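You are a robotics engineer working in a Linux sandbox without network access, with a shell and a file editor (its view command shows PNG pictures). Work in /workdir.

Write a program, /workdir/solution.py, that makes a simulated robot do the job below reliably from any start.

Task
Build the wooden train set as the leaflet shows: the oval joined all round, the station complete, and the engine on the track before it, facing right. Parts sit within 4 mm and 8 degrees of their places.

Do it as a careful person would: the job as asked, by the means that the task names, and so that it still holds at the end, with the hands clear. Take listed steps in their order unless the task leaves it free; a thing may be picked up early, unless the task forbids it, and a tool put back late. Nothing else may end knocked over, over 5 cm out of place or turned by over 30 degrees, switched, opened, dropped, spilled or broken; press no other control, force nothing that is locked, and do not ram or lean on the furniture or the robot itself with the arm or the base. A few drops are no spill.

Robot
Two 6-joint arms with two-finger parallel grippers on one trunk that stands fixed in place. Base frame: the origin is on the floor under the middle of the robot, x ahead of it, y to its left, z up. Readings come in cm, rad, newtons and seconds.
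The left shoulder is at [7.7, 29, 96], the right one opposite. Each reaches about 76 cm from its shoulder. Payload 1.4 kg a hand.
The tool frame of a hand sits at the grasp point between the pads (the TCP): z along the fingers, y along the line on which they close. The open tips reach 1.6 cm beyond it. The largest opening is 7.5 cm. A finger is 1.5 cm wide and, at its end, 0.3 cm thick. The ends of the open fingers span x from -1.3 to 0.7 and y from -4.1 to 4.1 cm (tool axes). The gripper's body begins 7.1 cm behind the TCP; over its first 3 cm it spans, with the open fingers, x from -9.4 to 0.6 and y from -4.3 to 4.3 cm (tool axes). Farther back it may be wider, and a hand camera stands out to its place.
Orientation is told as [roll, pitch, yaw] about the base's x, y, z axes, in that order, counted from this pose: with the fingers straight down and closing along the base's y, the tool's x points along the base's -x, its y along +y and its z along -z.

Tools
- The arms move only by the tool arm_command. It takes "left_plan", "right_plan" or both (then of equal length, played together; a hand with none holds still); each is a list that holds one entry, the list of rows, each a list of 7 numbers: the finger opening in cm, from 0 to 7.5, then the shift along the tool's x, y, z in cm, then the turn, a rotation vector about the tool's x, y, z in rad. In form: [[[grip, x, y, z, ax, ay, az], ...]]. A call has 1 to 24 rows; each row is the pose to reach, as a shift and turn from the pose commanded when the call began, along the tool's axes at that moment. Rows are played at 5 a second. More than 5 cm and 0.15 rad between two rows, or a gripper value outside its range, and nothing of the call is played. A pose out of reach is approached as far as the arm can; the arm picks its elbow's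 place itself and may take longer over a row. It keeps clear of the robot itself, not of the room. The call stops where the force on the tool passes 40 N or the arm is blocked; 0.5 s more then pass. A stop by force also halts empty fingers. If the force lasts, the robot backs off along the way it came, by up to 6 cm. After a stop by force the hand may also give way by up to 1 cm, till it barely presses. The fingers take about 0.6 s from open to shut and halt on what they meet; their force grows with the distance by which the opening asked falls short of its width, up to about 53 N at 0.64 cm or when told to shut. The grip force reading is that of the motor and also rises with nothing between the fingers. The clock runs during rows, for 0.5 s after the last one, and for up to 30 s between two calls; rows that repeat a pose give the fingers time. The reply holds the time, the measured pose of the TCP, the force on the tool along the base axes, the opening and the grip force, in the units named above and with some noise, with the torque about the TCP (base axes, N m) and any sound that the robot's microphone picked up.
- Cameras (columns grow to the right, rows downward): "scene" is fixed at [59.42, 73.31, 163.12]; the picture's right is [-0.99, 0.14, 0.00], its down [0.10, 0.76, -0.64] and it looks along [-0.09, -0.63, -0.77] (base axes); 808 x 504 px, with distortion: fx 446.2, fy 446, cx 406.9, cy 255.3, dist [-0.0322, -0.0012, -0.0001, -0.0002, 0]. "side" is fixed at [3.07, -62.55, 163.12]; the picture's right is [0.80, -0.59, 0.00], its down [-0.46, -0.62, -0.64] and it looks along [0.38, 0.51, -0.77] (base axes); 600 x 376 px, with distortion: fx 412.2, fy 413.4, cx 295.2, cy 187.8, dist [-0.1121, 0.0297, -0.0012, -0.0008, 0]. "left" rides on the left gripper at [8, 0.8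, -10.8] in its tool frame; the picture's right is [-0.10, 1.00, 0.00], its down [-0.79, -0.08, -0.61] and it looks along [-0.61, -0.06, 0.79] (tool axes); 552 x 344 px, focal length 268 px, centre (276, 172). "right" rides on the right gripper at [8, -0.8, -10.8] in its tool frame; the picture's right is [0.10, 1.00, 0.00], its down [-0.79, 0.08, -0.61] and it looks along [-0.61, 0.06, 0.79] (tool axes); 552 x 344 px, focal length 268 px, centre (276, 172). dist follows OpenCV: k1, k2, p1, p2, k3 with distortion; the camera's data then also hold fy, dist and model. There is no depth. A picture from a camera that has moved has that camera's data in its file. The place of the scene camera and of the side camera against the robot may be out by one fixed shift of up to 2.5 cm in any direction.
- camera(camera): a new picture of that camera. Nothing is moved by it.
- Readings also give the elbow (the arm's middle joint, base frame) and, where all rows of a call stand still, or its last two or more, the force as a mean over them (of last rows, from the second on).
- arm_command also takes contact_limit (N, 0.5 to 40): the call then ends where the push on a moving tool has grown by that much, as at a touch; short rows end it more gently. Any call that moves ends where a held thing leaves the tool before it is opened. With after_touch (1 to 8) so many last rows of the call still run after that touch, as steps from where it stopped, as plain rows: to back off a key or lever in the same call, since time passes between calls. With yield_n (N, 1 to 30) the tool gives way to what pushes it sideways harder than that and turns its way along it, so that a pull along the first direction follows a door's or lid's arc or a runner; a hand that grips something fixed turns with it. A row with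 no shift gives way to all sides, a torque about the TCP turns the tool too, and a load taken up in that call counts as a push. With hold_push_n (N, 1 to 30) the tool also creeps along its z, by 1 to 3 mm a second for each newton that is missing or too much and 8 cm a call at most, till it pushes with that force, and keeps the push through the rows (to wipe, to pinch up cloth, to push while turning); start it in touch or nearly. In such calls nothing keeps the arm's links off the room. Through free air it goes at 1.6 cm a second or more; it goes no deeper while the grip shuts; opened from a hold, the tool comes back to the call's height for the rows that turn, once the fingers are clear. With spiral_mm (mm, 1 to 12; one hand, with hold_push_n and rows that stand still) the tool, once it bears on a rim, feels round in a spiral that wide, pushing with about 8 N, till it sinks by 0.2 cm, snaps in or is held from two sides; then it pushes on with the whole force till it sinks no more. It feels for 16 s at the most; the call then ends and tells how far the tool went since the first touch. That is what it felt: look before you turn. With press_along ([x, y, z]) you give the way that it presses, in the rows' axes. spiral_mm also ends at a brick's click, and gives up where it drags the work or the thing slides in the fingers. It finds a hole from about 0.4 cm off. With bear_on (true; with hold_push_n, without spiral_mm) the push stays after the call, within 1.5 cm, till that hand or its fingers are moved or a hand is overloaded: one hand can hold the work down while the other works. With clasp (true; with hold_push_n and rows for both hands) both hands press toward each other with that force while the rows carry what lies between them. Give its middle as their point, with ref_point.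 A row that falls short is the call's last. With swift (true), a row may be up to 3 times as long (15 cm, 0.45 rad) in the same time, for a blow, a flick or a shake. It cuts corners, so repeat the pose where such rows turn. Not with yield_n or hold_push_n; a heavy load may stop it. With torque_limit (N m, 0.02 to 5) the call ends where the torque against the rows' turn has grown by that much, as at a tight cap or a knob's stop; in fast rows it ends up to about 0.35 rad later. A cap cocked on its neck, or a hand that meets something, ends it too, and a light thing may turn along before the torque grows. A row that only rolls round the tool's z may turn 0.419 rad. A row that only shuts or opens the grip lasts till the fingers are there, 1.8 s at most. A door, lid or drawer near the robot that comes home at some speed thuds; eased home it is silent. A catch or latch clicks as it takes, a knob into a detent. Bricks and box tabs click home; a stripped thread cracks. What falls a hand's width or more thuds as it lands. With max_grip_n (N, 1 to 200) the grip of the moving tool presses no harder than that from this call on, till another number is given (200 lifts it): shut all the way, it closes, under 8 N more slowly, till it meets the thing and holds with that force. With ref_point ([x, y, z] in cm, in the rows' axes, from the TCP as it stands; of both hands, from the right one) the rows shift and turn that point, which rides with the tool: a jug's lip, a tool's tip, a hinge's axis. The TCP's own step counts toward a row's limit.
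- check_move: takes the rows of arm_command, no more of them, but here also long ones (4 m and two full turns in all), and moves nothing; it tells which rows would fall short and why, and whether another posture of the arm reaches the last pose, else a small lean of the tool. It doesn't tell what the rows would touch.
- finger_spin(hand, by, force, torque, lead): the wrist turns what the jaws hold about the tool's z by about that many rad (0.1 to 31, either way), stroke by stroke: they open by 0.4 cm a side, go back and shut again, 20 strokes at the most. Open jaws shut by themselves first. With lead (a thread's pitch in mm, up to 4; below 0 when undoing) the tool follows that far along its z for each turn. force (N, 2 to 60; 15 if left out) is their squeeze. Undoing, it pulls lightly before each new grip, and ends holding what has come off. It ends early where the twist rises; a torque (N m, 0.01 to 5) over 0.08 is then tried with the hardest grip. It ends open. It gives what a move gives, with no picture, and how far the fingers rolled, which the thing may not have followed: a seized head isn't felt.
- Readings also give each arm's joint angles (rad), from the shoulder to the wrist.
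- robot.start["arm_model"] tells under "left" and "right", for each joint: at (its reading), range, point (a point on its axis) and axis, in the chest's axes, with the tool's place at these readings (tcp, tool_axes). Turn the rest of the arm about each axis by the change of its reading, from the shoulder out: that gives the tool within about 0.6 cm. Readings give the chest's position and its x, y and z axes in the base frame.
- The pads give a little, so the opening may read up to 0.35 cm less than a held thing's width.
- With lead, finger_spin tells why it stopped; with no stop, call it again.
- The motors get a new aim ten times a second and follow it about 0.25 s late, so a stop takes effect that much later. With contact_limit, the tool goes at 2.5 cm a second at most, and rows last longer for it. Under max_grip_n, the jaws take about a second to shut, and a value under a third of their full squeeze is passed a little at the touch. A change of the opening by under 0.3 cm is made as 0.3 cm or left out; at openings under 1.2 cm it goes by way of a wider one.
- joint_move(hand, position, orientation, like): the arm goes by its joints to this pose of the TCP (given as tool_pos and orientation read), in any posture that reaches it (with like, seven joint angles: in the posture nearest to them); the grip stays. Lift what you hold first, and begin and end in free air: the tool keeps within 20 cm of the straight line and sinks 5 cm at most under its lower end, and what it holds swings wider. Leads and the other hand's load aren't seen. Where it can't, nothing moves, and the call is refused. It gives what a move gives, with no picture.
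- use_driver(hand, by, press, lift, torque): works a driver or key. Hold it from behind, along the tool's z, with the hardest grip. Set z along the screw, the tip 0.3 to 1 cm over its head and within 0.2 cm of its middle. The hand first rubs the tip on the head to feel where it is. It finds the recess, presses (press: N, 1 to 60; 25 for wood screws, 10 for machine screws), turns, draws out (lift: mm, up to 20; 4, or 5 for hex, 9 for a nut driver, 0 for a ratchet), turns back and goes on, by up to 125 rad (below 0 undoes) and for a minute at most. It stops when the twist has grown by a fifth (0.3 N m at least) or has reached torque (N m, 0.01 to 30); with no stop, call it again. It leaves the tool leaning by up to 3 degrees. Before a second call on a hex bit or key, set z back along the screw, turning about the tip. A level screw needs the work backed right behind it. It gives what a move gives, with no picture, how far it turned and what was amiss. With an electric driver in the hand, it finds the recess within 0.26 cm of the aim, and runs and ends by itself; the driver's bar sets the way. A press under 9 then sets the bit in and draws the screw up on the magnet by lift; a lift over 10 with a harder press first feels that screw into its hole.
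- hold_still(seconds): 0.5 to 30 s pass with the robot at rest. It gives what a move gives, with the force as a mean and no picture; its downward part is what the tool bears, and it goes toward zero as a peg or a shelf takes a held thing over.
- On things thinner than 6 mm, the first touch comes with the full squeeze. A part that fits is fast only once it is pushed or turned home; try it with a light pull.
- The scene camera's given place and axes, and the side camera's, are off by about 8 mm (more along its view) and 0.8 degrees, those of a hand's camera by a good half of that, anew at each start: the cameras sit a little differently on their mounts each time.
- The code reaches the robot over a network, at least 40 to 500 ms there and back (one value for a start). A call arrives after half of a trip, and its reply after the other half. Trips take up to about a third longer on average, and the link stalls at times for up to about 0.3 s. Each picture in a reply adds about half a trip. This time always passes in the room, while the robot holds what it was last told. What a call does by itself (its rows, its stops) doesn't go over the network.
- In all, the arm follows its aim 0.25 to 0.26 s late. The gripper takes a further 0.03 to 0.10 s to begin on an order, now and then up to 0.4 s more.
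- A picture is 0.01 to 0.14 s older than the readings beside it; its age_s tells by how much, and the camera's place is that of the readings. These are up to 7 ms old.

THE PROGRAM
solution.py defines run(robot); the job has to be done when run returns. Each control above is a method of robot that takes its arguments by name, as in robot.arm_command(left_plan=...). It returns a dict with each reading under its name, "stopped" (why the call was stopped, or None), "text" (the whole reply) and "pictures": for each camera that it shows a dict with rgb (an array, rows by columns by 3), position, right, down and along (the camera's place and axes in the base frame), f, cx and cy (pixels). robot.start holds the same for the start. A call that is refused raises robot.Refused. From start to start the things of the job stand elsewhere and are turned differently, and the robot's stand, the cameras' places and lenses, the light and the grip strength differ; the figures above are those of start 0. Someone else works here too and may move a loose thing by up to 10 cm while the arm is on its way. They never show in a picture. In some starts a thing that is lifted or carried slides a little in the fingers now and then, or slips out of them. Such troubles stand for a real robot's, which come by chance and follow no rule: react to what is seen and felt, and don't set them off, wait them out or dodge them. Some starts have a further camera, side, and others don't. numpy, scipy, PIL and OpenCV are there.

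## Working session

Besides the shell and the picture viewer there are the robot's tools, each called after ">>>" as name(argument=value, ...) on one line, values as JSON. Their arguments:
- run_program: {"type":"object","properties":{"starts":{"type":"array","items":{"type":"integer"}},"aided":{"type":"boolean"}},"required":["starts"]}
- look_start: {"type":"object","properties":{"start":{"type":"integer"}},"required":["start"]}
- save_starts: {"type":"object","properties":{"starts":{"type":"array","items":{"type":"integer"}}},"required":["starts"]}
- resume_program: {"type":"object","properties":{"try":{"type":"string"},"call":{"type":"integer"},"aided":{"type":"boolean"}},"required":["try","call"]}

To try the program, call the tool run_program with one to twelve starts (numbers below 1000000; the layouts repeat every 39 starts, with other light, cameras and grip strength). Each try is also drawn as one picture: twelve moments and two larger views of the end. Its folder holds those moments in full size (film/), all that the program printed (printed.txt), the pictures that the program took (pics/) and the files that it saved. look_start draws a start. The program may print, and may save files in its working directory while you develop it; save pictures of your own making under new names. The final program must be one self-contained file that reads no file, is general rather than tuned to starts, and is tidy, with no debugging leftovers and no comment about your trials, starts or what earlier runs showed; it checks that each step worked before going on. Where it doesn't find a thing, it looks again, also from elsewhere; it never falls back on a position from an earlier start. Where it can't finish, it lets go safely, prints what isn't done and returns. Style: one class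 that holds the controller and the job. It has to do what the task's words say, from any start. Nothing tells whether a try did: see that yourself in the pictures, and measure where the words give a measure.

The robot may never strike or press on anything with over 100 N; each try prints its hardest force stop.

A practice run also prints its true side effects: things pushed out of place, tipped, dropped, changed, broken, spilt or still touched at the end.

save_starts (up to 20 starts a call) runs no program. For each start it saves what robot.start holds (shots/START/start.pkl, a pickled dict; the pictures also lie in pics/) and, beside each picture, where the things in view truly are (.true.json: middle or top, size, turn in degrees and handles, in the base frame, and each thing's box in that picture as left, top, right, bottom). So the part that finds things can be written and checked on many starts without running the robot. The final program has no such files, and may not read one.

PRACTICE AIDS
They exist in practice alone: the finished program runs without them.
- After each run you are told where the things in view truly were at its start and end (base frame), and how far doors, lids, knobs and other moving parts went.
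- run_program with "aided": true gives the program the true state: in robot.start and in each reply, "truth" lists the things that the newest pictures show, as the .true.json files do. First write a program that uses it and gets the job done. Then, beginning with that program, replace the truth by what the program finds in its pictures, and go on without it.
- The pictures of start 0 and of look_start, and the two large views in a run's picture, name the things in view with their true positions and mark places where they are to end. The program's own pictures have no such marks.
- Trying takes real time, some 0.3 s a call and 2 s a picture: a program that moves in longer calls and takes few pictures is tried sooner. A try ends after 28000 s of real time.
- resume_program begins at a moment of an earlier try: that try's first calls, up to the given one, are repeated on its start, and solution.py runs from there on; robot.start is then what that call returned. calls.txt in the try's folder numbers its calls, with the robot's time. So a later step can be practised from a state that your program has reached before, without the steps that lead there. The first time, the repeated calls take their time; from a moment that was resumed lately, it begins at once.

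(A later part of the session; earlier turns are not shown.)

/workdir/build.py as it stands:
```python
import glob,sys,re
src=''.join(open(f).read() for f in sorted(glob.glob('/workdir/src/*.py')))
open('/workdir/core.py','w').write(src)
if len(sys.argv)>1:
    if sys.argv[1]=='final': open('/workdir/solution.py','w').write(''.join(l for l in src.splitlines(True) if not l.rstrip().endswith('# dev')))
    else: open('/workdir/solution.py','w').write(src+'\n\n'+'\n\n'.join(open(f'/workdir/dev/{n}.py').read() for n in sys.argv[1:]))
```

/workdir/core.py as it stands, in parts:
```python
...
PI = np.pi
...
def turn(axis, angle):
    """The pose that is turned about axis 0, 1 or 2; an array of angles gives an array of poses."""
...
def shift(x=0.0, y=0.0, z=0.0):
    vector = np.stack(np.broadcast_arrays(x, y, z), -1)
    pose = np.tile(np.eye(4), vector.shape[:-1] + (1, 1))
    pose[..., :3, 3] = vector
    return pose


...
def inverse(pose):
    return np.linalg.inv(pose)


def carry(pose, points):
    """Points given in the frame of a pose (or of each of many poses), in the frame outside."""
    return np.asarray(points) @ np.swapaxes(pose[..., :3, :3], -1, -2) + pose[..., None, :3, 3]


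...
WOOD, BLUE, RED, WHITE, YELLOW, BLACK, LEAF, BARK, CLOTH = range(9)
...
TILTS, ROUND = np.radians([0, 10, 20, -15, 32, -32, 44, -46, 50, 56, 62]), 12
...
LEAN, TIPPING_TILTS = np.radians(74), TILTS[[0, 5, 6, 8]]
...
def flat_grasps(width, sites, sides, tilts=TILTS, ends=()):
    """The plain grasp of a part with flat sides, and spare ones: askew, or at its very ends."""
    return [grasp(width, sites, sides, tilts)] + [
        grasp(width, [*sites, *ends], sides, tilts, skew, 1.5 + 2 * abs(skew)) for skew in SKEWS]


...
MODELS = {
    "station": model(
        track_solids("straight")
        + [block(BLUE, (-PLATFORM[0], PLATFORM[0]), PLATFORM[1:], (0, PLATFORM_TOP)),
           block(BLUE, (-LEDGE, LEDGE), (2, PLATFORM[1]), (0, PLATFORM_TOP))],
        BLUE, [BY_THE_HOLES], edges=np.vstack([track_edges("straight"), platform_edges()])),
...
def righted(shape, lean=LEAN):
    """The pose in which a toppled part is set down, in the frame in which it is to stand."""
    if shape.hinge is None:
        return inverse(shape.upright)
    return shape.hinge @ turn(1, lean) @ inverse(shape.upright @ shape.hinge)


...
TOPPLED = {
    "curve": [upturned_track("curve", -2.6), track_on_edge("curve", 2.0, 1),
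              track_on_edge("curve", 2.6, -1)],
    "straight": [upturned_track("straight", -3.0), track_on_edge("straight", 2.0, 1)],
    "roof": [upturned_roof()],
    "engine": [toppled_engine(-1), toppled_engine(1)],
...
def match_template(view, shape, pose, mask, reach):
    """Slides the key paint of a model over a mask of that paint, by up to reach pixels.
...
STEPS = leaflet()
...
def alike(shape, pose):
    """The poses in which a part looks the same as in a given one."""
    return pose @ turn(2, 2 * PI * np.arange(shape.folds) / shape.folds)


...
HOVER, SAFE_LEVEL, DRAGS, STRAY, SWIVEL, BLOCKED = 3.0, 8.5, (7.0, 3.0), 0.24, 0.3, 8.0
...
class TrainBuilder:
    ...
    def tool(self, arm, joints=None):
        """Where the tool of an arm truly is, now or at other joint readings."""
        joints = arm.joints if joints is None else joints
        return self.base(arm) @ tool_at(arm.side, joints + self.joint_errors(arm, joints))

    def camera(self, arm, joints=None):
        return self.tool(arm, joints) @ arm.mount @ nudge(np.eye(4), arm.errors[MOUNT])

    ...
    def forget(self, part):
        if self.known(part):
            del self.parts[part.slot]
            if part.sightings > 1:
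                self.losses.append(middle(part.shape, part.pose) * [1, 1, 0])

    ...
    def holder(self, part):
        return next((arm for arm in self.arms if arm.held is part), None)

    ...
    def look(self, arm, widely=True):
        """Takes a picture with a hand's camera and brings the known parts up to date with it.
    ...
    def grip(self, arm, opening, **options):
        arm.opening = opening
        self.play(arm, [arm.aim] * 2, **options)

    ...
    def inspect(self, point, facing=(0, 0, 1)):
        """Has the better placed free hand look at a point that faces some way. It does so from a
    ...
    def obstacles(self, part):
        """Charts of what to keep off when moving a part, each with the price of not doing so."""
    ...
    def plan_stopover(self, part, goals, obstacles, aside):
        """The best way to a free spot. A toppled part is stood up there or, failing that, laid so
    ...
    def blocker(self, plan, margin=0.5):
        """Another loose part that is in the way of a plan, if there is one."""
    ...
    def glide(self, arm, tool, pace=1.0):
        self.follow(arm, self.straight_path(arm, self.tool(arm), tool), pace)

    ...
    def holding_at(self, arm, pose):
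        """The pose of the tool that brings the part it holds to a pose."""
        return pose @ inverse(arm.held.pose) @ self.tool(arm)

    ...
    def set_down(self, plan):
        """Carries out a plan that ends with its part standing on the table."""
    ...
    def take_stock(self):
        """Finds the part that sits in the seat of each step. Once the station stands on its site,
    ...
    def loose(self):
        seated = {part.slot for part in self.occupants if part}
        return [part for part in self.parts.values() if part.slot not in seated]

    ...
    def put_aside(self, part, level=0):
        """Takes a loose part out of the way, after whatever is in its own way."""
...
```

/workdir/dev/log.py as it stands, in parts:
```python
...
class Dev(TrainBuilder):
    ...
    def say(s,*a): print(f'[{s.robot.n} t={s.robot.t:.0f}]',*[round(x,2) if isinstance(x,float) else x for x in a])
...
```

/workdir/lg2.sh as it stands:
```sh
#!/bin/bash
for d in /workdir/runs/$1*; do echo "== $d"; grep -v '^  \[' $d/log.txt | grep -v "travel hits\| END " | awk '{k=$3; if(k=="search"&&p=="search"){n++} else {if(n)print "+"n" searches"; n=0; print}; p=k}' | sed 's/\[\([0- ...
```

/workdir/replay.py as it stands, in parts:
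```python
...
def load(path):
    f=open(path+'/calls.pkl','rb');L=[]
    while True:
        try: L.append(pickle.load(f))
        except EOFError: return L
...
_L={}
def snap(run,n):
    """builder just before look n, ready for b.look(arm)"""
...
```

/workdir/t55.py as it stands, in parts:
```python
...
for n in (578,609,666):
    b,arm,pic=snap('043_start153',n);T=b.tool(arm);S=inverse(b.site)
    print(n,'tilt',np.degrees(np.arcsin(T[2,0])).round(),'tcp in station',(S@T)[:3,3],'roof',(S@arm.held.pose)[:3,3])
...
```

```bash
cd /workdir && cat replay.py && cat > t61.py <<'EOF'
from replay import *
import sys,collections,core
np.set_printoptions(precision=2,suppress=True,linewidth=150)
cv2.setNumThreads(1)
rng=np.random.default_rng(int(sys.argv[1]))
for r in sorted(glob.glob('/workdir/runs/043_*'))[int(sys.argv[1])::2]:
    run=r.split('/')[-1];ks=sorted(int(f[-8:-4]) for f in glob.glob(r+'/K*.pkl'));ks=[k for k in ks if k>35];cnt=0
    for n in rng.permutation(ks):
        b,arm=snap(run,n)[:2]
        if b.site is None: continue
        b.take_stock();b.say=lambda *a:None
        gone=[p for p in b.loose() if p.kind=='roof' and not b.holder(p)]
        if not gone: continue
        p=gone[0];cam=b.camera(arm);loc=carry(inverse(cam),[p.pose[:3,3]])[0]
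        if loc[2]<5 or np.linalg.norm(loc)>50 or abs(loc[0]/loc[2])>0.9 or abs(loc[1]/loc[2])>0.55: continue
        del b.parts[p.slot]
        res={}
        fg=core.fit_guess
        def spy(view,shape,guess,others):
            fit=fg(view,shape,guess,others)
            if fit and shape.key==RED and fit.quality>0.5 and np.linalg.norm(fit.pose[:3,3]-p.pose[:3,3])<5:
                ov=match_template(view,shape,fit.pose,(view.labels==RED),0)[0]
                k='up' if shape is MODELS['roof'] else 'slope' if shape is TOPPLED['roof'][0] else 'x'
                m=fit.quality+ov+0.3*fit.sight-0.01*fit.surprise
                if m>res.get(k,(0,))[0]: res[k]=(round(m,2),round(fit.quality,2),round(float(ov),2),round(fit.surprise,1))
            return fit
        core.fit_guess=spy
        b.look(arm);core.fit_guess=fg
        res.pop('x',None)
        if res: print(run,n,'d %.0f steep %.2f'%(np.linalg.norm(loc),(cam[2,3]-p.pose[2,3])/np.linalg.norm(loc)),res.get('up'),res.get('slope'),flush=True);cnt+=1
        if cnt>=6: break
    import replay;replay._L.clear()
EOF
(timeout 560 python3 t61.py 0 > /tmp/t61_0.txt 2>&1 & timeout 560 python3 t61.py 1 > /tmp/t61_1.txt 2>&1; wait); cat /tmp/t61_0.txt /tmp/t61_1.txt | sed 's/np.float64//g; s/043_start//; s/[()]//g'
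```

```text
from dv import *
def reshape(p):
    S=[MODELS[p.kind]]+TOPPLED.get(p.kind,[])
    return S[int(p.shape)] if isinstance(p.shape,int) else min(S,key=lambda x:abs(x.centre-p.shape.centre).sum())
def load(path):
    f=open(path+'/calls.pkl','rb');L=[]
    while True:
        try: L.append(pickle.load(f))
        except EOFError: return L
class Fake:
    class Refused(Exception): pass
    def __init__(s,path): s.L=load(path);s.start=s.L[0][2];s.i=0
    def __getattr__(s,name):
        def call(**kw):
            s.i+=1;n,k,r=s.L[s.i];assert n==name,(n,name,s.i);return r
        return call
def overlay(b,v,flip=True):
    im=(255*np.clip(v.colour/255,0,1)**.8).astype('u1')
    for p in b.parts.values():
        if depth(v,p.pose[:3,3])<4: continue
        px=project(v,model_edges(v,p.shape,p.pose)[0]);col=(255,0,255) if p.seen==b.looks else (0,255,255)
        for q in np.rint(px).astype(int):
            if 0<=q[0]<552 and 0<=q[1]<344: im[q[1],q[0]]=col
    return im[::-1,::-1]
import zlib,glob,os
def state(path):
    b=TrainBuilder(None);b.__dict__.update(pickle.loads(zlib.decompress(open(path,'rb').read())))
    for p in b.parts.values(): p.shape=reshape(p)
    b.__dict__.setdefault('unfound',[])
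    return b
class Stop(Exception): pass
def upto(run,n):
    """builder replayed to just before call n (needs unchanged decisions)"""
    r=glob.glob('/workdir/runs/'+run+'*')[0];S=[f for f in sorted(glob.glob(r+'/S*.pkl')) if int(f[-8:-4])<n][-1]
    b=state(S);L=load(r);n0=int(S[-8:-4]);off=int(open(r+'/off').read()) if os.path.exists(r+'/off') else 0
    class F:
        Refused=Stop;i=n0
        def __getattr__(s,name):
            def call(**kw):
                s.i+=1
                if s.i==n: raise Stop
                k,_,rep=L[s.i-off];assert k==name,(k,name,s.i);return rep
            return call
    b.robot=F();b.note=b.say=b.save=lambda *a:None
    try: b.carry_on()
    except Stop: pass
    return b,L[n-off][2]
_L={}
def snap(run,n):
    """builder just before look n, ready for b.look(arm)"""
    r=glob.glob('/workdir/runs/'+run+'*')[0]
    if r not in _L: _L.clear();_L[r]=load(r)
    off=int(open(r+'/off').read()) if os.path.exists(r+'/off') else 0
    _,kw,rep=_L[r][n-off];b=TrainBuilder(Record(camera=lambda **k:rep));b.__dict__.update(pickle.load(open(r+'/K%04d.pkl'%n,'rb')))
    for p in b.parts.values(): p.shape=reshape(p)
    for a in b.arms: a.held=b.parts.get(a.held)
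    for p in b.parts.values(): p.lamps=float(np.max(p.lamps))
    if b.site is not None:
        b.take_stock()
        for i in range(max([0]+[k+1 for k,p in enumerate(b.occupants) if p])): b.tallies['done',i]=1
    b.note=b.say=lambda *a:None
    return b,b.arms[kw['camera']=='right'],rep['pictures'][kw['camera']]
139 327 d 31 steep 0.39 2.49, 0.98, 1.37, 0.2 1.54, 0.57, 0.87, 0.9
139 317 d 32 steep 0.41 2.47, 0.97, 1.37, 0.2 1.58, 0.57, 0.91, 0.9
139 633 d 31 steep 0.40 2.46, 1.0, 1.32, 0.2 1.54, 0.56, 0.89, 1.2
139 62 d 46 steep 0.31 2.95, 0.75, 2.12, 0.2 None
139 661 d 21 steep 0.88 2.21, 1.0, 0.95, 0.2 1.95, 0.83, 0.9, 0.6
139 325 d 31 steep 0.39 2.46, 0.97, 1.35, 0.1 1.57, 0.57, 0.89, 0.4
141 335 d 30 steep 0.63 1.77, 0.91, 0.7, 0.5 1.78, 0.8, 0.82, 0.3
141 340 d 29 steep 0.58 1.67, 0.83, 0.77, 0.0 1.59, 0.74, 0.78, 0.1
141 453 d 21 steep 0.94 2.22, 0.99, 0.94, 0.2 2.07, 0.86, 0.91, 0.3
141 333 d 31 steep 0.66 1.8, 0.91, 0.73, 0.6 1.91, 0.9, 0.85, 0.5
141 455 d 16 steep 0.89 2.19, 0.97, 0.92, 0.1 2.0, 0.81, 0.89, 0.6
144 454 d 24 steep 0.83 2.2, 0.98, 0.92, 0.0 1.88, 0.74, 0.91, 6.0
144 152 d 42 steep 0.42 1.89, 1.0, 0.78, 0.8 1.59, 0.74, 0.75, 2.0
144 616 d 17 steep 0.94 2.17, 1.0, 0.94, 0.2 1.96, 0.84, 0.9, 0.2
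144 614 d 21 steep 0.96 2.14, 1.0, 0.92, 0.2 1.97, 0.86, 0.9, 0.5
144 390 d 42 steep 0.55 2.03, 0.7, 1.17, 1.1 1.97, 0.72, 1.08, 0.2
144 304 d 28 steep 0.56 2.31, 1.0, 1.23, 0.3 1.89, 0.67, 1.18, 4.3
148 292 d 24 steep 0.54 1.81, 0.84, 0.81, 1.4 1.77, 0.72, 0.92, 0.3
148 534 d 19 steep 0.89 2.21, 0.99, 0.92, 0.2 1.99, 0.81, 0.89, 0.1
148 298 d 23 steep 0.51 1.56, 0.72, 0.8, 14.3 1.65, 0.63, 0.9, 1.2
148 250 d 22 steep 0.88 1.97, 0.78, 0.9, 0.8 1.88, 0.73, 0.89, 4.1
148 296 d 23 steep 0.51 1.88, 1.0, 0.78, 3.5 1.82, 0.98, 0.8, 8.3
148 254 d 23 steep 0.90 1.93, 0.74, 0.9, 1.0 1.89, 0.74, 0.9, 4.9
150 335 d 26 steep 0.72 2.15, 0.99, 0.86, 0.2 1.8, 0.73, 0.83, 5.4
150 307 d 34 steep 0.61 1.49, 0.6, 0.73, 0.2 1.9, 0.84, 0.89, 0.5
150 261 d 35 steep 0.61 1.54, 0.67, 0.72, 0.1 1.99, 0.94, 0.89, 1.2
150 239 d 40 steep 0.53 1.66, 0.7, 0.67, 0.6 1.9, 0.81, 0.81, 1.9
150 241 d 37 steep 0.40 1.27, 0.56, 0.74, 24.0 1.35, 0.52, 0.68, 1.7
150 482 d 23 steep 0.92 2.2, 0.99, 0.91, 0.1 2.01, 0.84, 0.88, 0.1
153 271 d 32 steep 0.62 2.04, 0.87, 0.89, 0.2 1.76, 0.71, 0.88, 8.6
153 557 d 16 steep 0.71 2.24, 0.98, 0.96, 0.2 1.86, 0.69, 0.91, 3.9
153 153 d 30 steep 0.72 2.4, 1.0, 1.29, 0.2 2.29, 0.96, 1.22, 0.0
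153 282 d 29 steep 0.51 2.24, 1.0, 1.15, 0.2 1.82, 0.61, 1.09, 0.2
153 653 d 16 steep 0.92 2.2, 0.98, 0.95, 0.2 1.95, 0.84, 0.89, 0.4
153 632 d 17 steep 0.73 2.03, 0.8, 0.94, 1.0 1.64, 0.7, 0.73, 0.2
140 206 d 35 steep 0.59 2.08, 0.97, 0.92, 0.1 1.96, 0.87, 0.98, 7.6
140 436 d 20 steep 0.85 1.98, 0.8, 0.94, 3.5 1.85, 0.77, 0.9, 4.6
140 344 d 30 steep 0.69 1.71, 0.64, 0.9, 0.2 1.61, 0.62, 0.88, 5.3
140 346 d 28 steep 0.64 1.75, 0.69, 0.91, 0.1 1.66, 0.78, 0.86, 12.4
140 429 d 22 steep 0.88 1.97, 0.78, 0.95, 3.1 1.86, 0.75, 0.9, 4.5
140 427 d 23 steep 0.90 1.97, 0.78, 0.95, 2.8 1.74, 0.72, 0.91, 14.7
143 152 d 45 steep 0.19 1.9, 1.0, 0.84, 1.2 None
143 204 d 18 steep 0.88 2.24, 1.0, 0.94, 0.1 1.99, 0.81, 0.9, 1.4
143 146 d 45 steep 0.20 2.0, 0.86, 1.01, 0.9 2.0, 0.8, 1.08, 0.7
143 142 d 46 steep 0.25 1.85, 0.95, 0.79, 0.9 None
143 292 d 30 steep 0.47 1.71, 1.0, 0.63, 0.3 1.43, 0.7, 0.67, 1.4
143 56 d 31 steep 0.38 None 1.47, 0.83, 0.63, 12.2
145 461 d 36 steep 0.38 1.79, 0.75, 0.84, 10.3 1.59, 0.65, 0.8, 15.5
145 267 d 25 steep 0.44 1.99, 1.0, 0.88, 0.1 1.79, 0.84, 0.88, 2.8
145 238 d 32 steep 0.64 1.58, 0.77, 0.84, 15.7 1.69, 0.9, 0.69, 0.3
145 526 d 17 steep 0.89 2.21, 0.97, 0.94, 0.2 2.01, 0.81, 0.9, 0.1
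145 524 d 22 steep 0.93 2.19, 0.96, 0.94, 0.2 2.05, 0.84, 0.91, 0.1
145 457 d 35 steep 0.35 2.11, 0.99, 0.82, 0.1 1.54, 0.67, 0.78, 20.1
149 47 d 22 steep 0.73 2.16, 0.94, 0.92, 0.1 1.85, 0.73, 0.88, 3.7
149 347 d 49 steep 0.24 2.06, 1.0, 0.81, 3.0 1.86, 0.85, 0.78, 4.6
149 314 d 39 steep 0.34 2.1, 1.0, 0.91, 0.3 1.98, 0.88, 0.9, 0.1
149 552 d 18 steep 0.92 2.24, 0.99, 0.95, 0.3 2.05, 0.83, 0.92, 0.2
149 351 d 48 steep 0.19 3.15, 1.0, 2.03, 1.4 2.89, 0.88, 1.89, 0.4
149 358 d 48 steep 0.23 2.07, 1.0, 0.9, 2.6 1.85, 0.82, 0.87, 0.3
151 403 d 43 steep 0.60 1.87, 0.84, 0.83, 9.7 1.57, 0.59, 0.81, 13.3
151 169 d 21 steep 0.82 2.15, 1.0, 0.94, 0.2 1.94, 0.84, 0.9, 0.9
151 488 d 48 steep 0.37 1.98, 0.92, 0.93, 1.1 1.83, 0.84, 0.87, 1.1
151 72 d 35 steep 0.43 2.16, 0.7, 1.39, 0.1 1.87, 0.51, 1.28, 2.3
151 98 d 33 steep 0.42 2.06, 1.0, 0.82, 0.8 1.56, 0.7, 0.73, 11.8
151 141 d 28 steep 0.60 1.92, 0.88, 0.83, 0.3 1.54, 0.54, 0.79, 2.3
154 312 d 26 steep 0.46 None 1.67, 0.84, 0.66, 2.6
154 261 d 41 steep 0.49 2.03, 0.97, 0.76, 0.5 1.75, 0.77, 0.76, 4.7
154 268 d 39 steep 0.38 1.92, 0.97, 0.75, 0.9 1.87, 0.85, 0.82, 0.3
154 318 d 26 steep 0.50 1.62, 1.0, 0.55, 1.5 None
154 436 d 26 steep 0.72 1.99, 0.92, 0.89, 0.5 1.9, 0.84, 0.89, 0.3
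154 310 d 29 steep 0.63 1.52, 0.56, 0.73, 0.6 1.92, 0.84, 0.84, 0.3
```

```bash
cd /workdir && cat > dev/flip3.py <<'EOF'
import copy
class Dev(Dev):
    """practises with a roof on its slope and with track that falls from standing on end"""
    def tip_over(s,arm,leaning):
        if not getattr(s,'loosely',0): return super().tip_over(arm,leaning)
        s.loosely=0;part=arm.held;place=leaning@inverse(righted(part.shape))
        s.glide(arm,s.holding_at(arm,shift(z=0.1)@place@righted(part.shape,PI/2)),0.4)
        arm.held=None;s.forget(part);s.grip(arm,7.0)
        s.glide(arm,shift(z=5)@s.tool(arm),1.0);s.inspect((place@part.shape.hinge)[:3,3])
    def work_on(s,step):
        if step.index==0 or any(a.held for a in s.arms): return super().work_on(step)
        for p in s.loose():
            if p.shape is not MODELS[p.kind]:
                s.say('TOPPLED',p.kind,[x is p.shape for x in TOPPLED[p.kind]].index(True),p.quality);return s.put_aside(p)
        s.tallies['flip']+=1;n=s.tallies['flip']
        if n>5: raise KeyboardInterrupt
        kind='roof' if n in(1,4) else 'curve'
        up=TOPPLED[kind][0];M=np.diag([1.,-1,1,1]);real=MODELS[kind];anti=copy.copy(real)
        if kind=='roof':
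            anti.upright=shift(z=2.6)@turn(0,PI);anti.hinge=shift(4.8);anti.grasps=flat_grasps(4.2,[(shift(-3.4,0,0.2),0)],2,TIPPING_TILTS)
        else:
            anti.upright=up.upright;anti.hinge=M@up.hinge@M
            anti.grasps=flat_grasps(4.0,[(M@shift(*up.grasps[0].sites[0])@turn(2,0.26)@M,0)],2,TILTS[[5,6,8]])
        for part in s.random.permutation([p for p in s.loose() if p.kind==kind]):
            part.shape=anti
            plan=s.plan_stopover(part,alike(real,s.site@STEPS[-1 if kind=='roof' else 1].pose),s.obstacles(part),True)
            if plan.cost<BLOCKED and plan.goal[2,2]<0 and not s.blocker(plan):
                s.say('FLIP',kind,plan.cost);s.loosely=kind!='roof'
                try: s.set_down(plan)
                finally: part.shape=real;s.loosely=0
                return
            part.shape=real
        s.say('NOFLIP',kind)
    def build(s):
        try: super().build()
        except KeyboardInterrupt: print('done')
EOF
python3 build.py rec log flip3 main
```

```text
(no output)
```

>>> run_program(starts=[195,197,201,203])

```text
start 195: the program ran to its end; ended at 396 s after 247 calls; force stops 0; side effects: rail curve3 on the floor; picture: runs/049_start195/film.png
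truly, at the start (base frame, cm): toy station middle [43.5, 6.0, 74.9], turned -87.0 degrees; curved track middle [66.3, -25.6, 74.6], turned -13.0 degrees; curved track middle [52.5, -20.3, 74.6], turned 123.0 degrees; curved track middle [42.2, -23.0, 74.6], turned -105.0 degrees; curved track middle [32.0, -18.5, 74.6], turned -75.0 degrees; straight track middle [39.8, -35.7, 74.6], turned -25.0 degrees; curved track middle [61.3, 23.5, 74.6], turned 136.0 degrees; curved track middle [48.9, 22.3, 74.6], turned -140.0 degrees; curved track middle [51.6, 35.6, 74.6], turned 107.0 degrees; curved track middle [31.8, 25.7, 74.6], turned -96.0 degrees; toy engine middle [39.5, 43.1, 76.6], turned 15.0 degrees; roof post middle [61.4, -6.8, 77.0], turned -131.0 degrees; roof post middle [62.7, -47.3, 77.0], turned 2.0 degrees; toy signal middle [50.8, -31.1, 77.5], turned -53.0 degrees; toy tree middle [80.4, 44.9, 77.3], turned -61.0 degrees; toy tree middle [64.5, -0.6, 77.3], turned -82.0 degrees
truly, at the end (base frame, cm): toy station middle [34.7, 5.7, 74.9], turned -91.0 degrees; curved track middle [48.0, -45.8, 74.6], turned 24.0 degrees; curved track middle [52.5, -20.3, 74.6], turned 123.0 degrees; curved track middle [42.2, -23.0, 74.6], turned -105.0 degrees; curved track middle [21.0, -21.2, 0.6], turned 73.0 degrees; straight track middle [39.8, -35.7, 74.6], turned -25.0 degrees; curved track middle [61.3, 23.5, 74.6], turned 136.0 degrees; curved track middle [48.9, 22.3, 74.6], turned -140.0 degrees; curved track middle [51.6, 35.6, 74.6], turned 107.0 degrees; curved track middle [49.7, 59.2, 76.2], turned -67.0 degrees; toy engine middle [39.7, 43.4, 76.6], turned 12.0 degrees; roof post middle [61.4, -6.8, 77.0], turned -131.0 degrees; roof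 post middle [62.7, -47.3, 77.0], turned 2.0 degrees; toy signal middle [50.8, -31.1, 77.5], turned -53.0 degrees; toy tree middle [80.4, 44.9, 77.3], turned -61.0 degrees; toy tree middle [64.5, -0.6, 77.3], turned -82.0 degrees
1 retries;  [247 t=396] END sta 0.0/0.0/0, CURVE, CURVE, CURVE, CURVE, STRAIGHT, CURVE, CURVE, CURVE, CURVE, ENGINE, SIGNAL, TREE, TREE, POST, POST, ROOF

start 197: the program ran to its end; ended at 886 s after 493 calls; force stops 0; side effects: none; picture: runs/049_start197/film.png
truly, at the start (base frame, cm): toy station middle [40.0, 4.1, 74.9], turned -137.0 degrees; curved track middle [55.3, -18.4, 74.6], turned -57.0 degrees; curved track middle [46.0, -18.3, 74.6], turned 92.0 degrees; curved track middle [37.0, -20.5, 74.6], turned -91.0 degrees; curved track middle [30.4, -14.7, 74.6], turned -95.0 degrees; straight track middle [39.5, -35.2, 74.6], turned -17.0 degrees; curved track middle [48.1, 29.1, 74.6], turned -69.0 degrees; curved track middle [51.1, 43.9, 74.6], turned 177.0 degrees; curved track middle [37.6, 38.4, 74.6], turned 83.0 degrees; curved track middle [30.0, 25.4, 74.6], turned -110.0 degrees; toy engine middle [26.3, 53.6, 76.6], turned -74.0 degrees; roof post middle [39.4, -47.9, 77.0], turned -147.0 degrees; roof post middle [58.1, -31.6, 77.0], turned -18.0 degrees; toy signal middle [52.1, -35.1, 77.5], turned -121.0 degrees; toy tree middle [38.9, 22.5, 77.3], turned 67.0 degrees; toy tree middle [34.8, -43.2, 77.3], turned -161.0 degrees
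truly, at the end (base frame, cm): toy station middle [32.6, -4.5, 74.9], turned -89.0 degrees; curved track middle [36.0, 55.5, 74.6], turned 111.0 degrees; curved track middle [55.8, 33.7, 74.6], turned -47.0 degrees; curved track middle [37.0, -20.5, 74.6], turned -91.0 degrees; curved track middle [27.8, -51.8, 74.6], turned 85.0 degrees; straight track middle [39.5, -35.2, 74.6], turned -17.0 degrees; curved track middle [48.1, 29.1, 74.6], turned -69.0 degrees; curved track middle [51.1, 43.9, 74.6], turned 177.0 degrees; curved track middle [37.6, 38.4, 74.6], turned 83.0 degrees; curved track middle [30.0, 25.4, 74.6], turned -110.0 degrees; toy engine middle [26.3, 53.6, 76.6], turned -74.0 degrees; roof post middle [39.4, -47.9, 77.0], turned -147.0 degrees; roof post middle [58.1, -31.6, 77.0], turned -18.0 degrees; toy signal middle [52.1, -35.1, 77.5], turned -121.0 degrees; toy tree middle [38.9, 22.5, 77.3], turned 67.0 degrees; toy tree middle [34.8, -43.2, 77.3], turned -161.0 degrees
8 retries;  [493 t=886] END sta 0.0/0.0/0, CURVE, CURVE, CURVE, CURVE, STRAIGHT, CURVE, CURVE, CURVE, CURVE, ENGINE, SIGNAL, TREE, TREE, POST, POST, ROOF

start 201: the program ran to its end; ended at 447 s after 262 calls; force stops 0; side effects: none; picture: runs/049_start201/film.png
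truly, at the start (base frame, cm): toy station middle [43.5, 7.9, 74.9], turned 167.0 degrees; curved track middle [59.4, -23.7, 74.6], turned 81.0 degrees; curved track middle [56.6, -8.2, 74.6], turned -38.0 degrees; curved track middle [48.4, -20.2, 74.6], turned 89.0 degrees; curved track middle [38.7, -13.5, 74.6], turned -70.0 degrees; straight track middle [50.3, -34.2, 74.6], turned -4.0 degrees; curved track middle [71.3, 39.5, 74.6], turned 127.0 degrees; curved track middle [58.9, 28.3, 74.6], turned -51.0 degrees; curved track middle [48.3, 29.0, 74.6], turned 102.0 degrees; curved track middle [39.0, 27.2, 74.6], turned -63.0 degrees; toy engine middle [36.7, 42.4, 76.6], turned -4.0 degrees; roof post middle [55.6, -42.2, 77.0], turned -163.0 degrees; roof post middle [47.1, -5.5, 77.0], turned -66.0 degrees; toy signal middle [53.5, -24.3, 77.5], turned -57.0 degrees; toy tree middle [37.4, 49.8, 77.3], turned 35.0 degrees; toy tree middle [72.6, -48.2, 77.3], turned -107.0 degrees
truly, at the end (base frame, cm): toy station middle [39.3, -5.9, 74.9], turned -90.0 degrees; curved track middle [59.4, -23.7, 74.6], turned 81.0 degrees; curved track middle [56.6, -8.2, 74.6], turned -38.0 degrees; curved track middle [44.5, -42.3, 74.6], turned -5.0 degrees; curved track middle [35.8, -32.9, 74.6], turned 96.0 degrees; straight track middle [50.3, -34.2, 74.6], turned -4.0 degrees; curved track middle [71.3, 39.5, 74.6], turned 127.0 degrees; curved track middle [58.9, 28.4, 74.6], turned -51.0 degrees; curved track middle [58.2, 22.9, 76.6], turned -126.0 degrees; curved track middle [39.0, 27.2, 74.6], turned -63.0 degrees; toy engine middle [36.7, 42.4, 76.6], turned -4.0 degrees; roof post middle [55.6, -42.2, 77.0], turned -163.0 degrees; roof post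 middle [36.2, -41.3, 77.0], turned -14.0 degrees; toy signal middle [53.5, -24.3, 77.5], turned -57.0 degrees; toy tree middle [37.4, 49.8, 77.3], turned 35.0 degrees; toy tree middle [72.6, -48.2, 77.3], turned -107.0 degrees
9 retries;  [262 t=447] END sta 0.0/0.0/0, CURVE, CURVE, CURVE, CURVE, STRAIGHT, CURVE, CURVE, CURVE, CURVE, ENGINE, SIGNAL, TREE, TREE, POST, POST, ROOF

start 203: the program ran to its end; ended at 612 s after 350 calls; force stops 0; side effects: none; picture: runs/049_start203/film.png
truly, at the start (base frame, cm): toy station middle [37.0, 7.5, 74.9], turned 155.0 degrees; curved track middle [51.2, -12.1, 74.6], turned -74.0 degrees; curved track middle [41.9, -14.5, 74.6], turned 83.0 degrees; curved track middle [34.0, -15.0, 74.6], turned -104.0 degrees; curved track middle [21.7, -12.3, 74.6], turned -71.0 degrees; straight track middle [35.9, -29.0, 74.6], turned -1.0 degrees; curved track middle [59.3, 43.0, 74.6], turned -167.0 degrees; curved track middle [43.3, 26.4, 74.6], turned -92.0 degrees; curved track middle [35.5, 33.8, 74.6], turned 73.0 degrees; curved track middle [25.6, 33.2, 74.6], turned -103.0 degrees; toy engine middle [32.1, 50.3, 76.6], turned -3.0 degrees; roof post middle [23.0, -24.5, 77.0], turned 140.0 degrees; roof post middle [60.5, -30.0, 77.0], turned -71.0 degrees; toy signal middle [50.2, -21.2, 77.5], turned -126.0 degrees; toy tree middle [53.9, 19.2, 77.3], turned 125.0 degrees; toy tree middle [62.6, -20.3, 77.3], turned 148.0 degrees
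truly, at the end (base frame, cm): toy station middle [30.8, 6.2, 74.9], turned -89.0 degrees; curved track middle [51.2, -12.1, 74.6], turned -74.0 degrees; curved track middle [42.4, -43.7, 74.6], turned 35.0 degrees; curved track middle [44.9, 55.9, 75.5], turned 45.0 degrees; curved track middle [21.7, -12.3, 74.6], turned -71.0 degrees; straight track middle [35.9, -29.0, 74.6], turned -1.0 degrees; curved track middle [59.3, 43.0, 74.6], turned -167.0 degrees; curved track middle [45.3, 35.7, 74.6], turned 103.0 degrees; curved track middle [35.5, 33.8, 74.6], turned 73.0 degrees; curved track middle [25.6, 33.2, 74.6], turned -103.0 degrees; toy engine middle [32.1, 50.3, 76.6], turned -3.0 degrees; roof post middle [23.0, -24.5, 77.0], turned 140.0 degrees; roof post middle [60.5, -30.0, 77.0], turned -71.0 degrees; toy signal middle [50.2, -21.2, 77.5], turned -126.0 degrees; toy tree middle [53.9, 19.2, 77.3], turned 125.0 degrees; toy tree middle [62.6, -20.3, 77.3], turned 148.0 degrees
5 retries;  [350 t=612] END sta 0.0/0.0/0, CURVE, CURVE, CURVE, CURVE, STRAIGHT, CURVE, CURVE, CURVE, CURVE, ENGINE, SIGNAL, TREE, TREE, POST, POST, ROOF
```

```bash
cd /workdir && ./lg2.sh 049; tail -3 runs/049_start195/log.txt; cat strip.py
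```

```text
== /workdir/runs/049_start195
32 search ['tree'] [64.82 -9.65 1.5 ]|+6 searches|47 doubt 0 [80.89 46.04 3.3 ]|49 step 0 station [39.55 6.27] 0.48 True 0.0|Setback: the left arm was stopped: stopped in row 3 (left hand): the held thing left the tool|62 lost station [39.77 6.34 0. ]|64 doubt 0 [44.02 7.05 0.9 ]|66 step 0 station [39.23 6.69] 0.82 True 0.0|81 NOFLIP roof|81 FLIP curve 6.93|115 search ['curve'] [ 54.62 -52.94 1.5 ]|+14 searches|151 FLIP curve 5.03|171 NOFLIP roof|171 FLIP curve 5.32|192 doubt 1 [ 47.22 -56.17 2.43]|194 doubt 1 [ 47.31 -56.19 2.26]|196 TOPPLED curve 1 0.84|196 drag curve 0.58 (array([ 0.18, 4.5 , -0. ]), np.True_)|205 doubt 1 [ 47.38 -52.79 0.6 ]|207 TOPPLED curve 0 0.98|207 aside curve [ 47.85 -53.25] 14.45|225 TOPPLED curve 0 1.0|225 aside curve [ 55.95 -36.2 ] 3.3|241 tipped [ 0.01 0.01 -0. -0.2 0.05 0.04] 4.01|245 doubt 1 [ 49.54 -45.02 0.6 ]|done|
== /workdir/runs/049_start197
28 doubt 0 [35.26 39.54 0.6 ]|30 aside curve [ 30.13 -13.42] 1.99|48 step 0 station [35.83 8.73] 0.44 True 0.0|Setback: the fingers did not close on the station as they should|61 step 0 station [35.79 8.76] 0.5 True 0.0|79 FLIP roof 3.51|97 tipped [-0.01 -0. 0. 0.12 0.01 -0.08] 4.2|101 doubt 1 [52.78 18.94 1.66]|104 TOPPLED roof 0 1.0|104 aside roof [51.98 19.4 ] 13.82|Setback: the left arm was stopped: None|Setback: the left arm was stopped: None|114 TOPPLED roof 0 1.0|114 aside roof [52.28 19.34] inf|114 drag roof 0.5 (array([-7., 0., 0.]), np.True_)|124 doubt 1 [53.2 18.64 1.66]|126 TOPPLED roof 0 0.98|126 aside roof [52.16 19.08] inf|126 drag roof 0.49 (array([-7., 0., 0.]), np.True_)|136 doubt 1 [50.69 19.62 1.66]|138 TOPPLED roof 0 0.97|138 aside roof [51.67 19.1 ] 2.55|Setback: the left arm was stopped: stopped in row 16 (left hand): the held thing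 left the tool|159 doubt 1 [50.92 16.77 1.3 ]|162 FLIP curve 6.74|183 doubt 1 [47.49 54.38 2.3 ]|185 doubt 1 [47.51 54.4 2.15]|187 TOPPLED curve 1 0.92|187 drag curve inf False|Setback: the curve is out of reach|190 doubt 1 [47.54 54.51 2.3 ]|192 doubt 1 [47.54 54.52 2.3 ]|195 TOPPLED curve 1 0.97|195 drag curve inf False|Setback: the curve is out of reach|198 doubt 1 [47.61 54.58 2.3 ]|200 TOPPLED curve 1 0.84|200 drag curve 0.47 (array([-3.02, 3.33, -0. ]), np.True_)|210 doubt 1 [45.44 56.61 0.6 ]|213 TOPPLED curve 0 0.99|213 aside curve [45.98 56.68] 13.27|230 TOPPLED curve 0 0.98|230 aside curve [45.46 56.96] 3.45|249 tipped [-0. 0.01 -0. -0.16 -0.11 -0.14] 4.03|254 doubt 1 [46.46 53.44 0.6 ]|256 doubt 1 [46.48 53.45 0.6 ]|258 doubt 1 [43.96 51.41 -1. ]|260 doubt 1 [43.97 51.4 -1. ]|263 doubt 1 [21.43 52.4 2.65]|265 doubt 1 [23.35 54.35 2.65]|267 FLIP curve 4.46|301 search ['curve'] [32.7 67.94 1.5 ]|+7 searches|320 doubt 1 [ 54.31 -15.14 2.18]|322 doubt 1 [ 54.28 -15.2 2.3 ]|324 TOPPLED curve 1 0.84|324 drag curve inf False|Setback: the curve is out of reach|327 doubt 1 [ 54.34 -15.2 2.27]|329 doubt 1 [ 54.32 -15.19 2.22]|332 TOPPLED curve 1 0.83|332 drag curve inf False|Setback: the curve is out of reach|335 doubt 1 [ 54.61 -14.85 2.3 ]|338 TOPPLED curve 1 0.72|338 drag curve 0.57 (array([-2.9 , -3.44, -0. ]), np.True_)|347 doubt 1 [ 52.5 -17.22 0.6 ]|349 TOPPLED curve 0 0.99|349 aside curve [ 52.35 -16.77] 8.14|368 tipped [ 0.01 0.01 -0. -0.12 0.1 -0.26] 3.99|373 doubt 1 [53.87 35.8 0.6 ]|375 FLIP roof 6.71|396 tipped [ 0. 0.01 -0. -0.18 0.13 -0.08] 4.2|401 doubt 1 [51.41 15.33 1.3 ]|403 FLIP curve 5.15|424 doubt 1 [48.83 55.82 2.23]|426 doubt 1 [48.86 55.82 2.2 ]|428 doubt 1 [33.24 39.05 0.13]|430 TOPPLED curve 1 0.74|430 drag curve 0.49 (array([-3.66, 2.62, -0.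 ]), np.True_)|439 doubt 1 [46.72 57.02 0.6 ]|441 TOPPLED curve 0 1.0|441 aside curve [47.28 57.27] 13.48|467 doubt 1 [51.33 15.14 1.3 ]|469 TOPPLED curve 0 1.0|469 aside curve [36.79 53.98] 3.2|485 tipped [-0.01 0. -0. -0.04 -0.09 -0.02] 4.01|490 doubt 1 [33.12 56.59 0.6 ]|done|
== /workdir/runs/049_start201
28 doubt 0 [36.84 49.95 3.3 ]|30 doubt 0 [ 49.96 -34.04 0.6 ]|33 aside curve [ 37.78 -13.04] 1.09|51 aside curve [ 48.32 -20.45] 1.29|67 aside post [46.64 -5.25] 1.54|84 step 0 station [44.02 12.88] 0.82 True 0.0|Setback: the fingers did not close on the station as they should|97 doubt 0 [42.96 8.2 0.9 ]|99 doubt 0 [42.96 8.2 0.9 ]|101 doubt 0 [46.61 13.02 0.91]|104 step 0 station [47.76 17.67] 2.44 True 0.0|119 NOFLIP roof|119 FLIP curve 5.32|139 doubt 1 [57.68 23.21 2.66]|141 doubt 1 [57.7 23.1 2.58]|143 TOPPLED curve 1 0.83|143 drag curve inf False|Setback: the curve is out of reach|150 doubt 1 [57.5 22.93 2.92]|152 doubt 1 [57.71 23.1 2.5 ]|154 TOPPLED curve 1 0.92|154 drag curve inf False|Setback: the curve is out of reach|159 doubt 1 [57.61 23.16 2.7 ]|161 doubt 1 [57.65 23.17 2.65]|163 TOPPLED curve 1 0.75|163 drag curve inf False|Setback: the curve is out of reach|170 doubt 1 [58.03 22.58 1.46]|172 doubt 1 [58.02 22.57 1.62]|175 TOPPLED curve 1 0.76|175 drag curve inf False|Setback: the curve is out of reach|178 doubt 1 [57.82 23.03 2. ]|180 doubt 1 [57.59 22.98 2.33]|183 TOPPLED curve 1 0.77|183 drag curve inf False|Setback: the curve is out of reach|188 doubt 1 [57.68 23.16 2.65]|190 doubt 1 [57.66 23.18 2.67]|192 TOPPLED curve 1 0.8|192 drag curve inf False|Setback: the curve is out of reach|204 search ['curve'] [ 69.69 -53.35 1.5 ]|+10 searches|232 doubt 1 [58.09 23.66 2.99]|235 doubt 1 [58.09 23.66 2.98]|242 doubt 1 [57.83 22.7 1.55]|245 doubt 1 [57.65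 23.03 2.84]|247 TOPPLED curve 1 0.78|247 drag curve inf False|Setback: the curve is out of reach|253 doubt 1 [57.69 23.13 2.62]|256 doubt 1 [57.69 23.15 2.64]|258 TOPPLED curve 1 0.84|258 drag curve inf False|Setback: the curve is out of reach|Not in place: curve, curve, curve, curve, straight, curve, curve, curve, curve, engine, signal, tree|
== /workdir/runs/049_start203
28 doubt 0 [41.94 60.13 1.3 ]|30 doubt 0 [ 21.58 -12.2 0.6 ]|33 step 0 station [38.97 11.95] 0.43 True 0.0|52 FLIP roof 3.08|70 tipped [-0.01 -0.01 0. 0.1 -0.15 -0.13] 4.2|74 doubt 1 [39.71 60.03 1.66]|76 TOPPLED roof 0 0.96|76 aside roof [40.63 60.62] 2.38|92 tipped [-0.01 0.03 0.01 -0.67 -0.31 -0.92] 3.61|96 doubt 1 [40.83 60.68 1.3 ]|99 FLIP curve 4.31|120 doubt 1 [ 51.19 -45.76 2.51]|122 doubt 1 [ 51.16 -45.81 2.4 ]|124 TOPPLED curve 1 0.93|124 drag curve inf False|Setback: the curve is out of reach|127 doubt 1 [ 51.24 -45.68 2.33]|129 doubt 1 [ 51.08 -45.61 2.69]|131 doubt 1 [ 21.75 -12.3 0.6 ]|133 TOPPLED curve 1 0.81|133 drag curve inf False|Setback: the curve is out of reach|142 doubt 1 [ 51.14 -45.52 2.3 ]|144 doubt 1 [ 51.22 -45.62 2.28]|146 TOPPLED curve 1 0.63|146 drag curve inf False|Setback: the curve is out of reach|152 doubt 1 [ 51.16 -45.43 2.37]|154 TOPPLED curve 1 0.64|154 drag curve 0.51 (array([ 0.21, 4.5 , -0. ]), np.True_)|164 doubt 1 [ 51.31 -43. 0.6 ]|166 TOPPLED curve 0 0.97|166 aside curve [ 51.8 -43.28] 13.74|182 TOPPLED curve 0 0.94|182 aside curve [ 28.61 -42.39] 2.67|199 tipped [ 0. 0.01 -0. -0.11 0.01 0.04] 4.03|203 doubt 1 [ 42.25 -43.54 0.6 ]|205 FLIP curve 3.56|226 doubt 1 [47.48 38.46 2.22]|228 doubt 1 [47.46 38.35 2.51]|230 TOPPLED curve 1 0.72|230 drag curve inf False|Setback: the curve is out of reach|233 doubt 1 [47.49 38.42 2.03]|235 TOPPLED curve 1 0.69|235 drag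 curve 0.4 (array([-2.6 , -3.68, -0. ]), np.True_)|244 doubt 1 [45.49 35.62 0.6 ]|246 TOPPLED curve 0 0.99|246 aside curve [45.21 36.08] 3.02|263 tipped [-0.01 -0.01 0. 0.13 -0.09 -0.08] 4.0|268 doubt 1 [45.34 35.82 0.6 ]|271 FLIP roof 3.04|290 tipped [-0. -0.01 -0. 0.07 -0.02 -0.02] 4.2|294 doubt 1 [38.72 59.28 1.66]|296 TOPPLED roof 0 0.99|296 aside roof [39.69 59.8 ] 3.72|Setback: the left arm was stopped: stopped in row 13 (left hand): the held thing left the tool|319 doubt 1 [38.02 58.91 1.3 ]|321 FLIP curve 6.27|346 doubt 1 [45.03 56.02 1.45]|348 doubt 1 [45.01 56.03 1.48]|done|
[245 t=392] doubt 1 [ 49.54 -45.02   0.6 ]
done
[247 t=396] END sta 0.0/0.0/0, CURVE, CURVE, CURVE, CURVE, STRAIGHT, CURVE, CURVE, CURVE, CURVE, ENGINE, SIGNAL, TREE, TREE, POST, POST, ROOF
import glob,sys
from PIL import Image, ImageDraw
run=sys.argv[1]; lo,hi=int(sys.argv[2]),int(sys.argv[3]); cols=int(sys.argv[4]) if len(sys.argv)>4 else 5
step=int(sys.argv[5]) if len(sys.argv)>5 else 1
n=lambda f:int(f.split('/')[-1].split('_')[0])
fs=[f for f in sorted(glob.glob(f'runs/{run}/pics/*.png'),key=n) if lo<=n(f)<=hi and ('left' in f or 'right' in f)][::step]
W=1400//cols;H=W*344//552
M=Image.new('RGB',(W*cols,H*((len(fs)+cols-1)//cols)))
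for k,f in enumerate(fs):
    im=Image.open(f).convert('RGB').rotate(180).resize((W,H))
    ImageDraw.Draw(im).text((2,2),f.split('/')[-1][:-4],fill=(255,255,0))
    M.paste(im,((k%cols)*W,(k//cols)*H))
M.save('v/s.png');print(len(fs))
```

```bash
cd /workdir && cat > calls.py <<'EOF'
from replay import *
import sys
np.set_printoptions(precision=2,suppress=True,linewidth=170)
r=glob.glob('/workdir/runs/'+sys.argv[1]+'*')[0];L=load(r)
for i in range(int(sys.argv[2]),int(sys.argv[3])+1):
    n,kw,rep=L[i]
    if n=='camera': print(i,'cam',kw['camera']);continue
    h='left' if 'left_plan' in kw or kw.get('hand')=='left' else 'right'
    rows=kw.get(h+'_plan',[[[0]]])[0]
    print(i,n[:5],h[0],len(rows),'g%.1f'%rows[-1][0],kw.get('max_grip_n',''),np.array(rep[h+'_tool_pos']),np.array(rep[h+'_orientation']),'w',rep[h+'_width'],'F',np.array(rep[h+'_wrist_force']),(rep['stopped'] or '')[:60])
EOF
python3 calls.py 049_start197 104 114; echo; python3 calls.py 049_start197 138 156; echo; python3 calls.py 049_start203 303 315; python3 strip.py 049_start197 98 160 6
```

```text
104 cam left
105 arm_c l 20 g5.7  [55.2  19.03 85.2 ] [ 0.11  0.48 -1.68] w 5.59 F [ 0.6  1.  -1.3] 
106 arm_c l 7 g5.7  [55.91 17.88 83.82] [-0.15  0.56 -2.14] w 5.59 F [ 0.2  0.  -1.4] 
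107 cam left
108 arm_c l 5 g5.7  [56.59 17.23 79.38] [-0.15  0.56 -2.15] w 5.59 F [-7.7  5.8 -0.5] 
109 cam left
110 arm_c l 4 g5.7  [58.31 16.32 79.69] [-0.05  0.57 -2.1 ] w 5.59 F [-11.2   8.2   0.1] 
111 arm_c l 6 g5.7  [59.74 15.66 84.27] [ 0.07  0.57 -2.04] w 5.59 F [-5.4  5.2 -3.1] 
112 arm_c l 4 g5.7  [58.25 16.54 85.82] [-0.01  0.57 -2.09] w 5.59 F [ 5.8 -1.4 -3.5] 
113 joint l 1 g0.0  [58.71 16.38 86.3 ] [ 0.02  0.58 -2.07] w 5.59 F [-9.5  6.5  0.8] 
114 cam left

138 cam left
139 arm_c l 20 g5.7  [49.   14.07 85.22] [ 0.53  0.35 -1.59] w 5.71 F [-1.8  2.4 -0.3] 
140 arm_c l 3 g5.7  [49.06 12.94 84.64] [ 0.47  0.48 -1.82] w 5.71 F [-3.1  3.7  1.9] 
141 cam left
142 arm_c l 2 g5.7  [49.   12.94 80.25] [ 0.47  0.48 -1.82] w 5.71 F [-0.5  1.1  1.1] 
143 cam left
144 arm_c l 1 g5.7  [48.96 12.89 79.64] [ 0.47  0.49 -1.82] w 5.71 F [-1.9  0.5  0.9] 
145 arm_c l 1 g5.7  [49.13 12.77 79.9 ] [ 0.47  0.48 -1.82] w 5.71 F [-1.5  1.3 -0.7] 
146 arm_c l 5 g5.7  [48.87 12.87 77.52] [ 0.47  0.48 -1.82] w 5.71 F [-0.5  0.   2.4] 
147 arm_c l 2 g0.0  [48.95 12.91 77.52] [ 0.47  0.48 -1.82] w 4.26 F [ 0.6 -0.5  1.4] 
148 arm_c l 3 g0.0  [48.9  13.14 80.43] [ 0.46  0.49 -1.82] w 4.26 F [ 3.1 -3.3 -3.1] 
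149 cam left
150 arm_c l 20 g0.0  [53.35 12.7  93.33] [ 0.26 -1.23 -1.42] w 4.26 F [ 2.4 -0.4 -0.4] 
151 arm_c l 5 g0.0  [52.63 13.15 85.63] [ 0.2  -1.3  -1.41] w 4.26 F [-3.5  0.   3.2] 
152 cam left
153 arm_c l 4 g0.0  [52.75 12.94 83.89] [ 0.26 -1.31 -1.46] w 4.26 F [-2.5  0.6  1.7] 
154 arm_c l 2 g0.0 4.0 [52.83 12.9  83.9 ] [ 0.27 -1.32 -1.49] w 4.35 F [-0.6 -0.4  1.2] 
155 arm_c l 20 g0.0  [51.51 18.69 79.28] [ 0.1  -0.78 -1.29] w 1.18 F [-1.4  0.1 -2. ] stopped in row 16 (left hand): the held thing left the tool;
156 arm_c l 2 g5.8 200.0 [51.5  18.72 79.28] [ 0.1  -0.78 -1.29] w 5.75 F [-1.4 -0.8  0.5] 

303 arm_c l 1 g5.7  [40.76 55.79 78.7 ] [-0.45 -0.7   2.42] w 5.6 F [ 5.7  0.1 -1.5] 
304 arm_c l 5 g5.7  [40.74 55.56 76.37] [-0.44 -0.7   2.41] w 5.6 F [-0.9  0.1  3.8] 
305 arm_c l 1 g5.7  [40.66 55.71 76.44] [-0.45 -0.7   2.42] w 5.6 F [ 0.2 -0.4  0.5] 
306 arm_c l 1 g5.7  [40.82 55.55 76.43] [-0.45 -0.7   2.42] w 5.6 F [-0.9  0.3  0.8] 
307 arm_c l 2 g0.0  [40.9  55.66 76.45] [-0.45 -0.7   2.42] w 4.23 F [0.4 0.2 1. ] 
308 arm_c l 3 g0.0  [40.96 55.68 79.26] [-0.45 -0.7   2.42] w 4.23 F [ 0.4  0.8 -1.1] 
309 cam left
310 arm_c l 20 g0.0  [34.46 57.26 85.29] [0.91 0.37 0.24] w 4.23 F [-4.6 -0.4  1.1] 
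311 arm_c l 10 g0.0  [37.25 60.11 84.59] [ 0.07  1.07 -0.91] w 4.23 F [-0.9  0.2  0.7] 
312 cam left
313 arm_c l 4 g0.0  [37.3  60.17 82.84] [ 0.07  1.07 -0.92] w 4.23 F [ 2.5 -0.2  0.9] 
314 arm_c l 2 g0.0 4.0 [37.3  60.17 82.85] [ 0.07  1.07 -0.92] w 4.31 F [ 0.4 -0.4  1.3] 
315 arm_c l 16 g0.0  [40.47 54.75 78.37] [ 0.03  0.68 -0.95] w 1.46 F [-7.3 -2.5  1.5] stopped in row 13 (left hand): the held thing left the tool;
14
```

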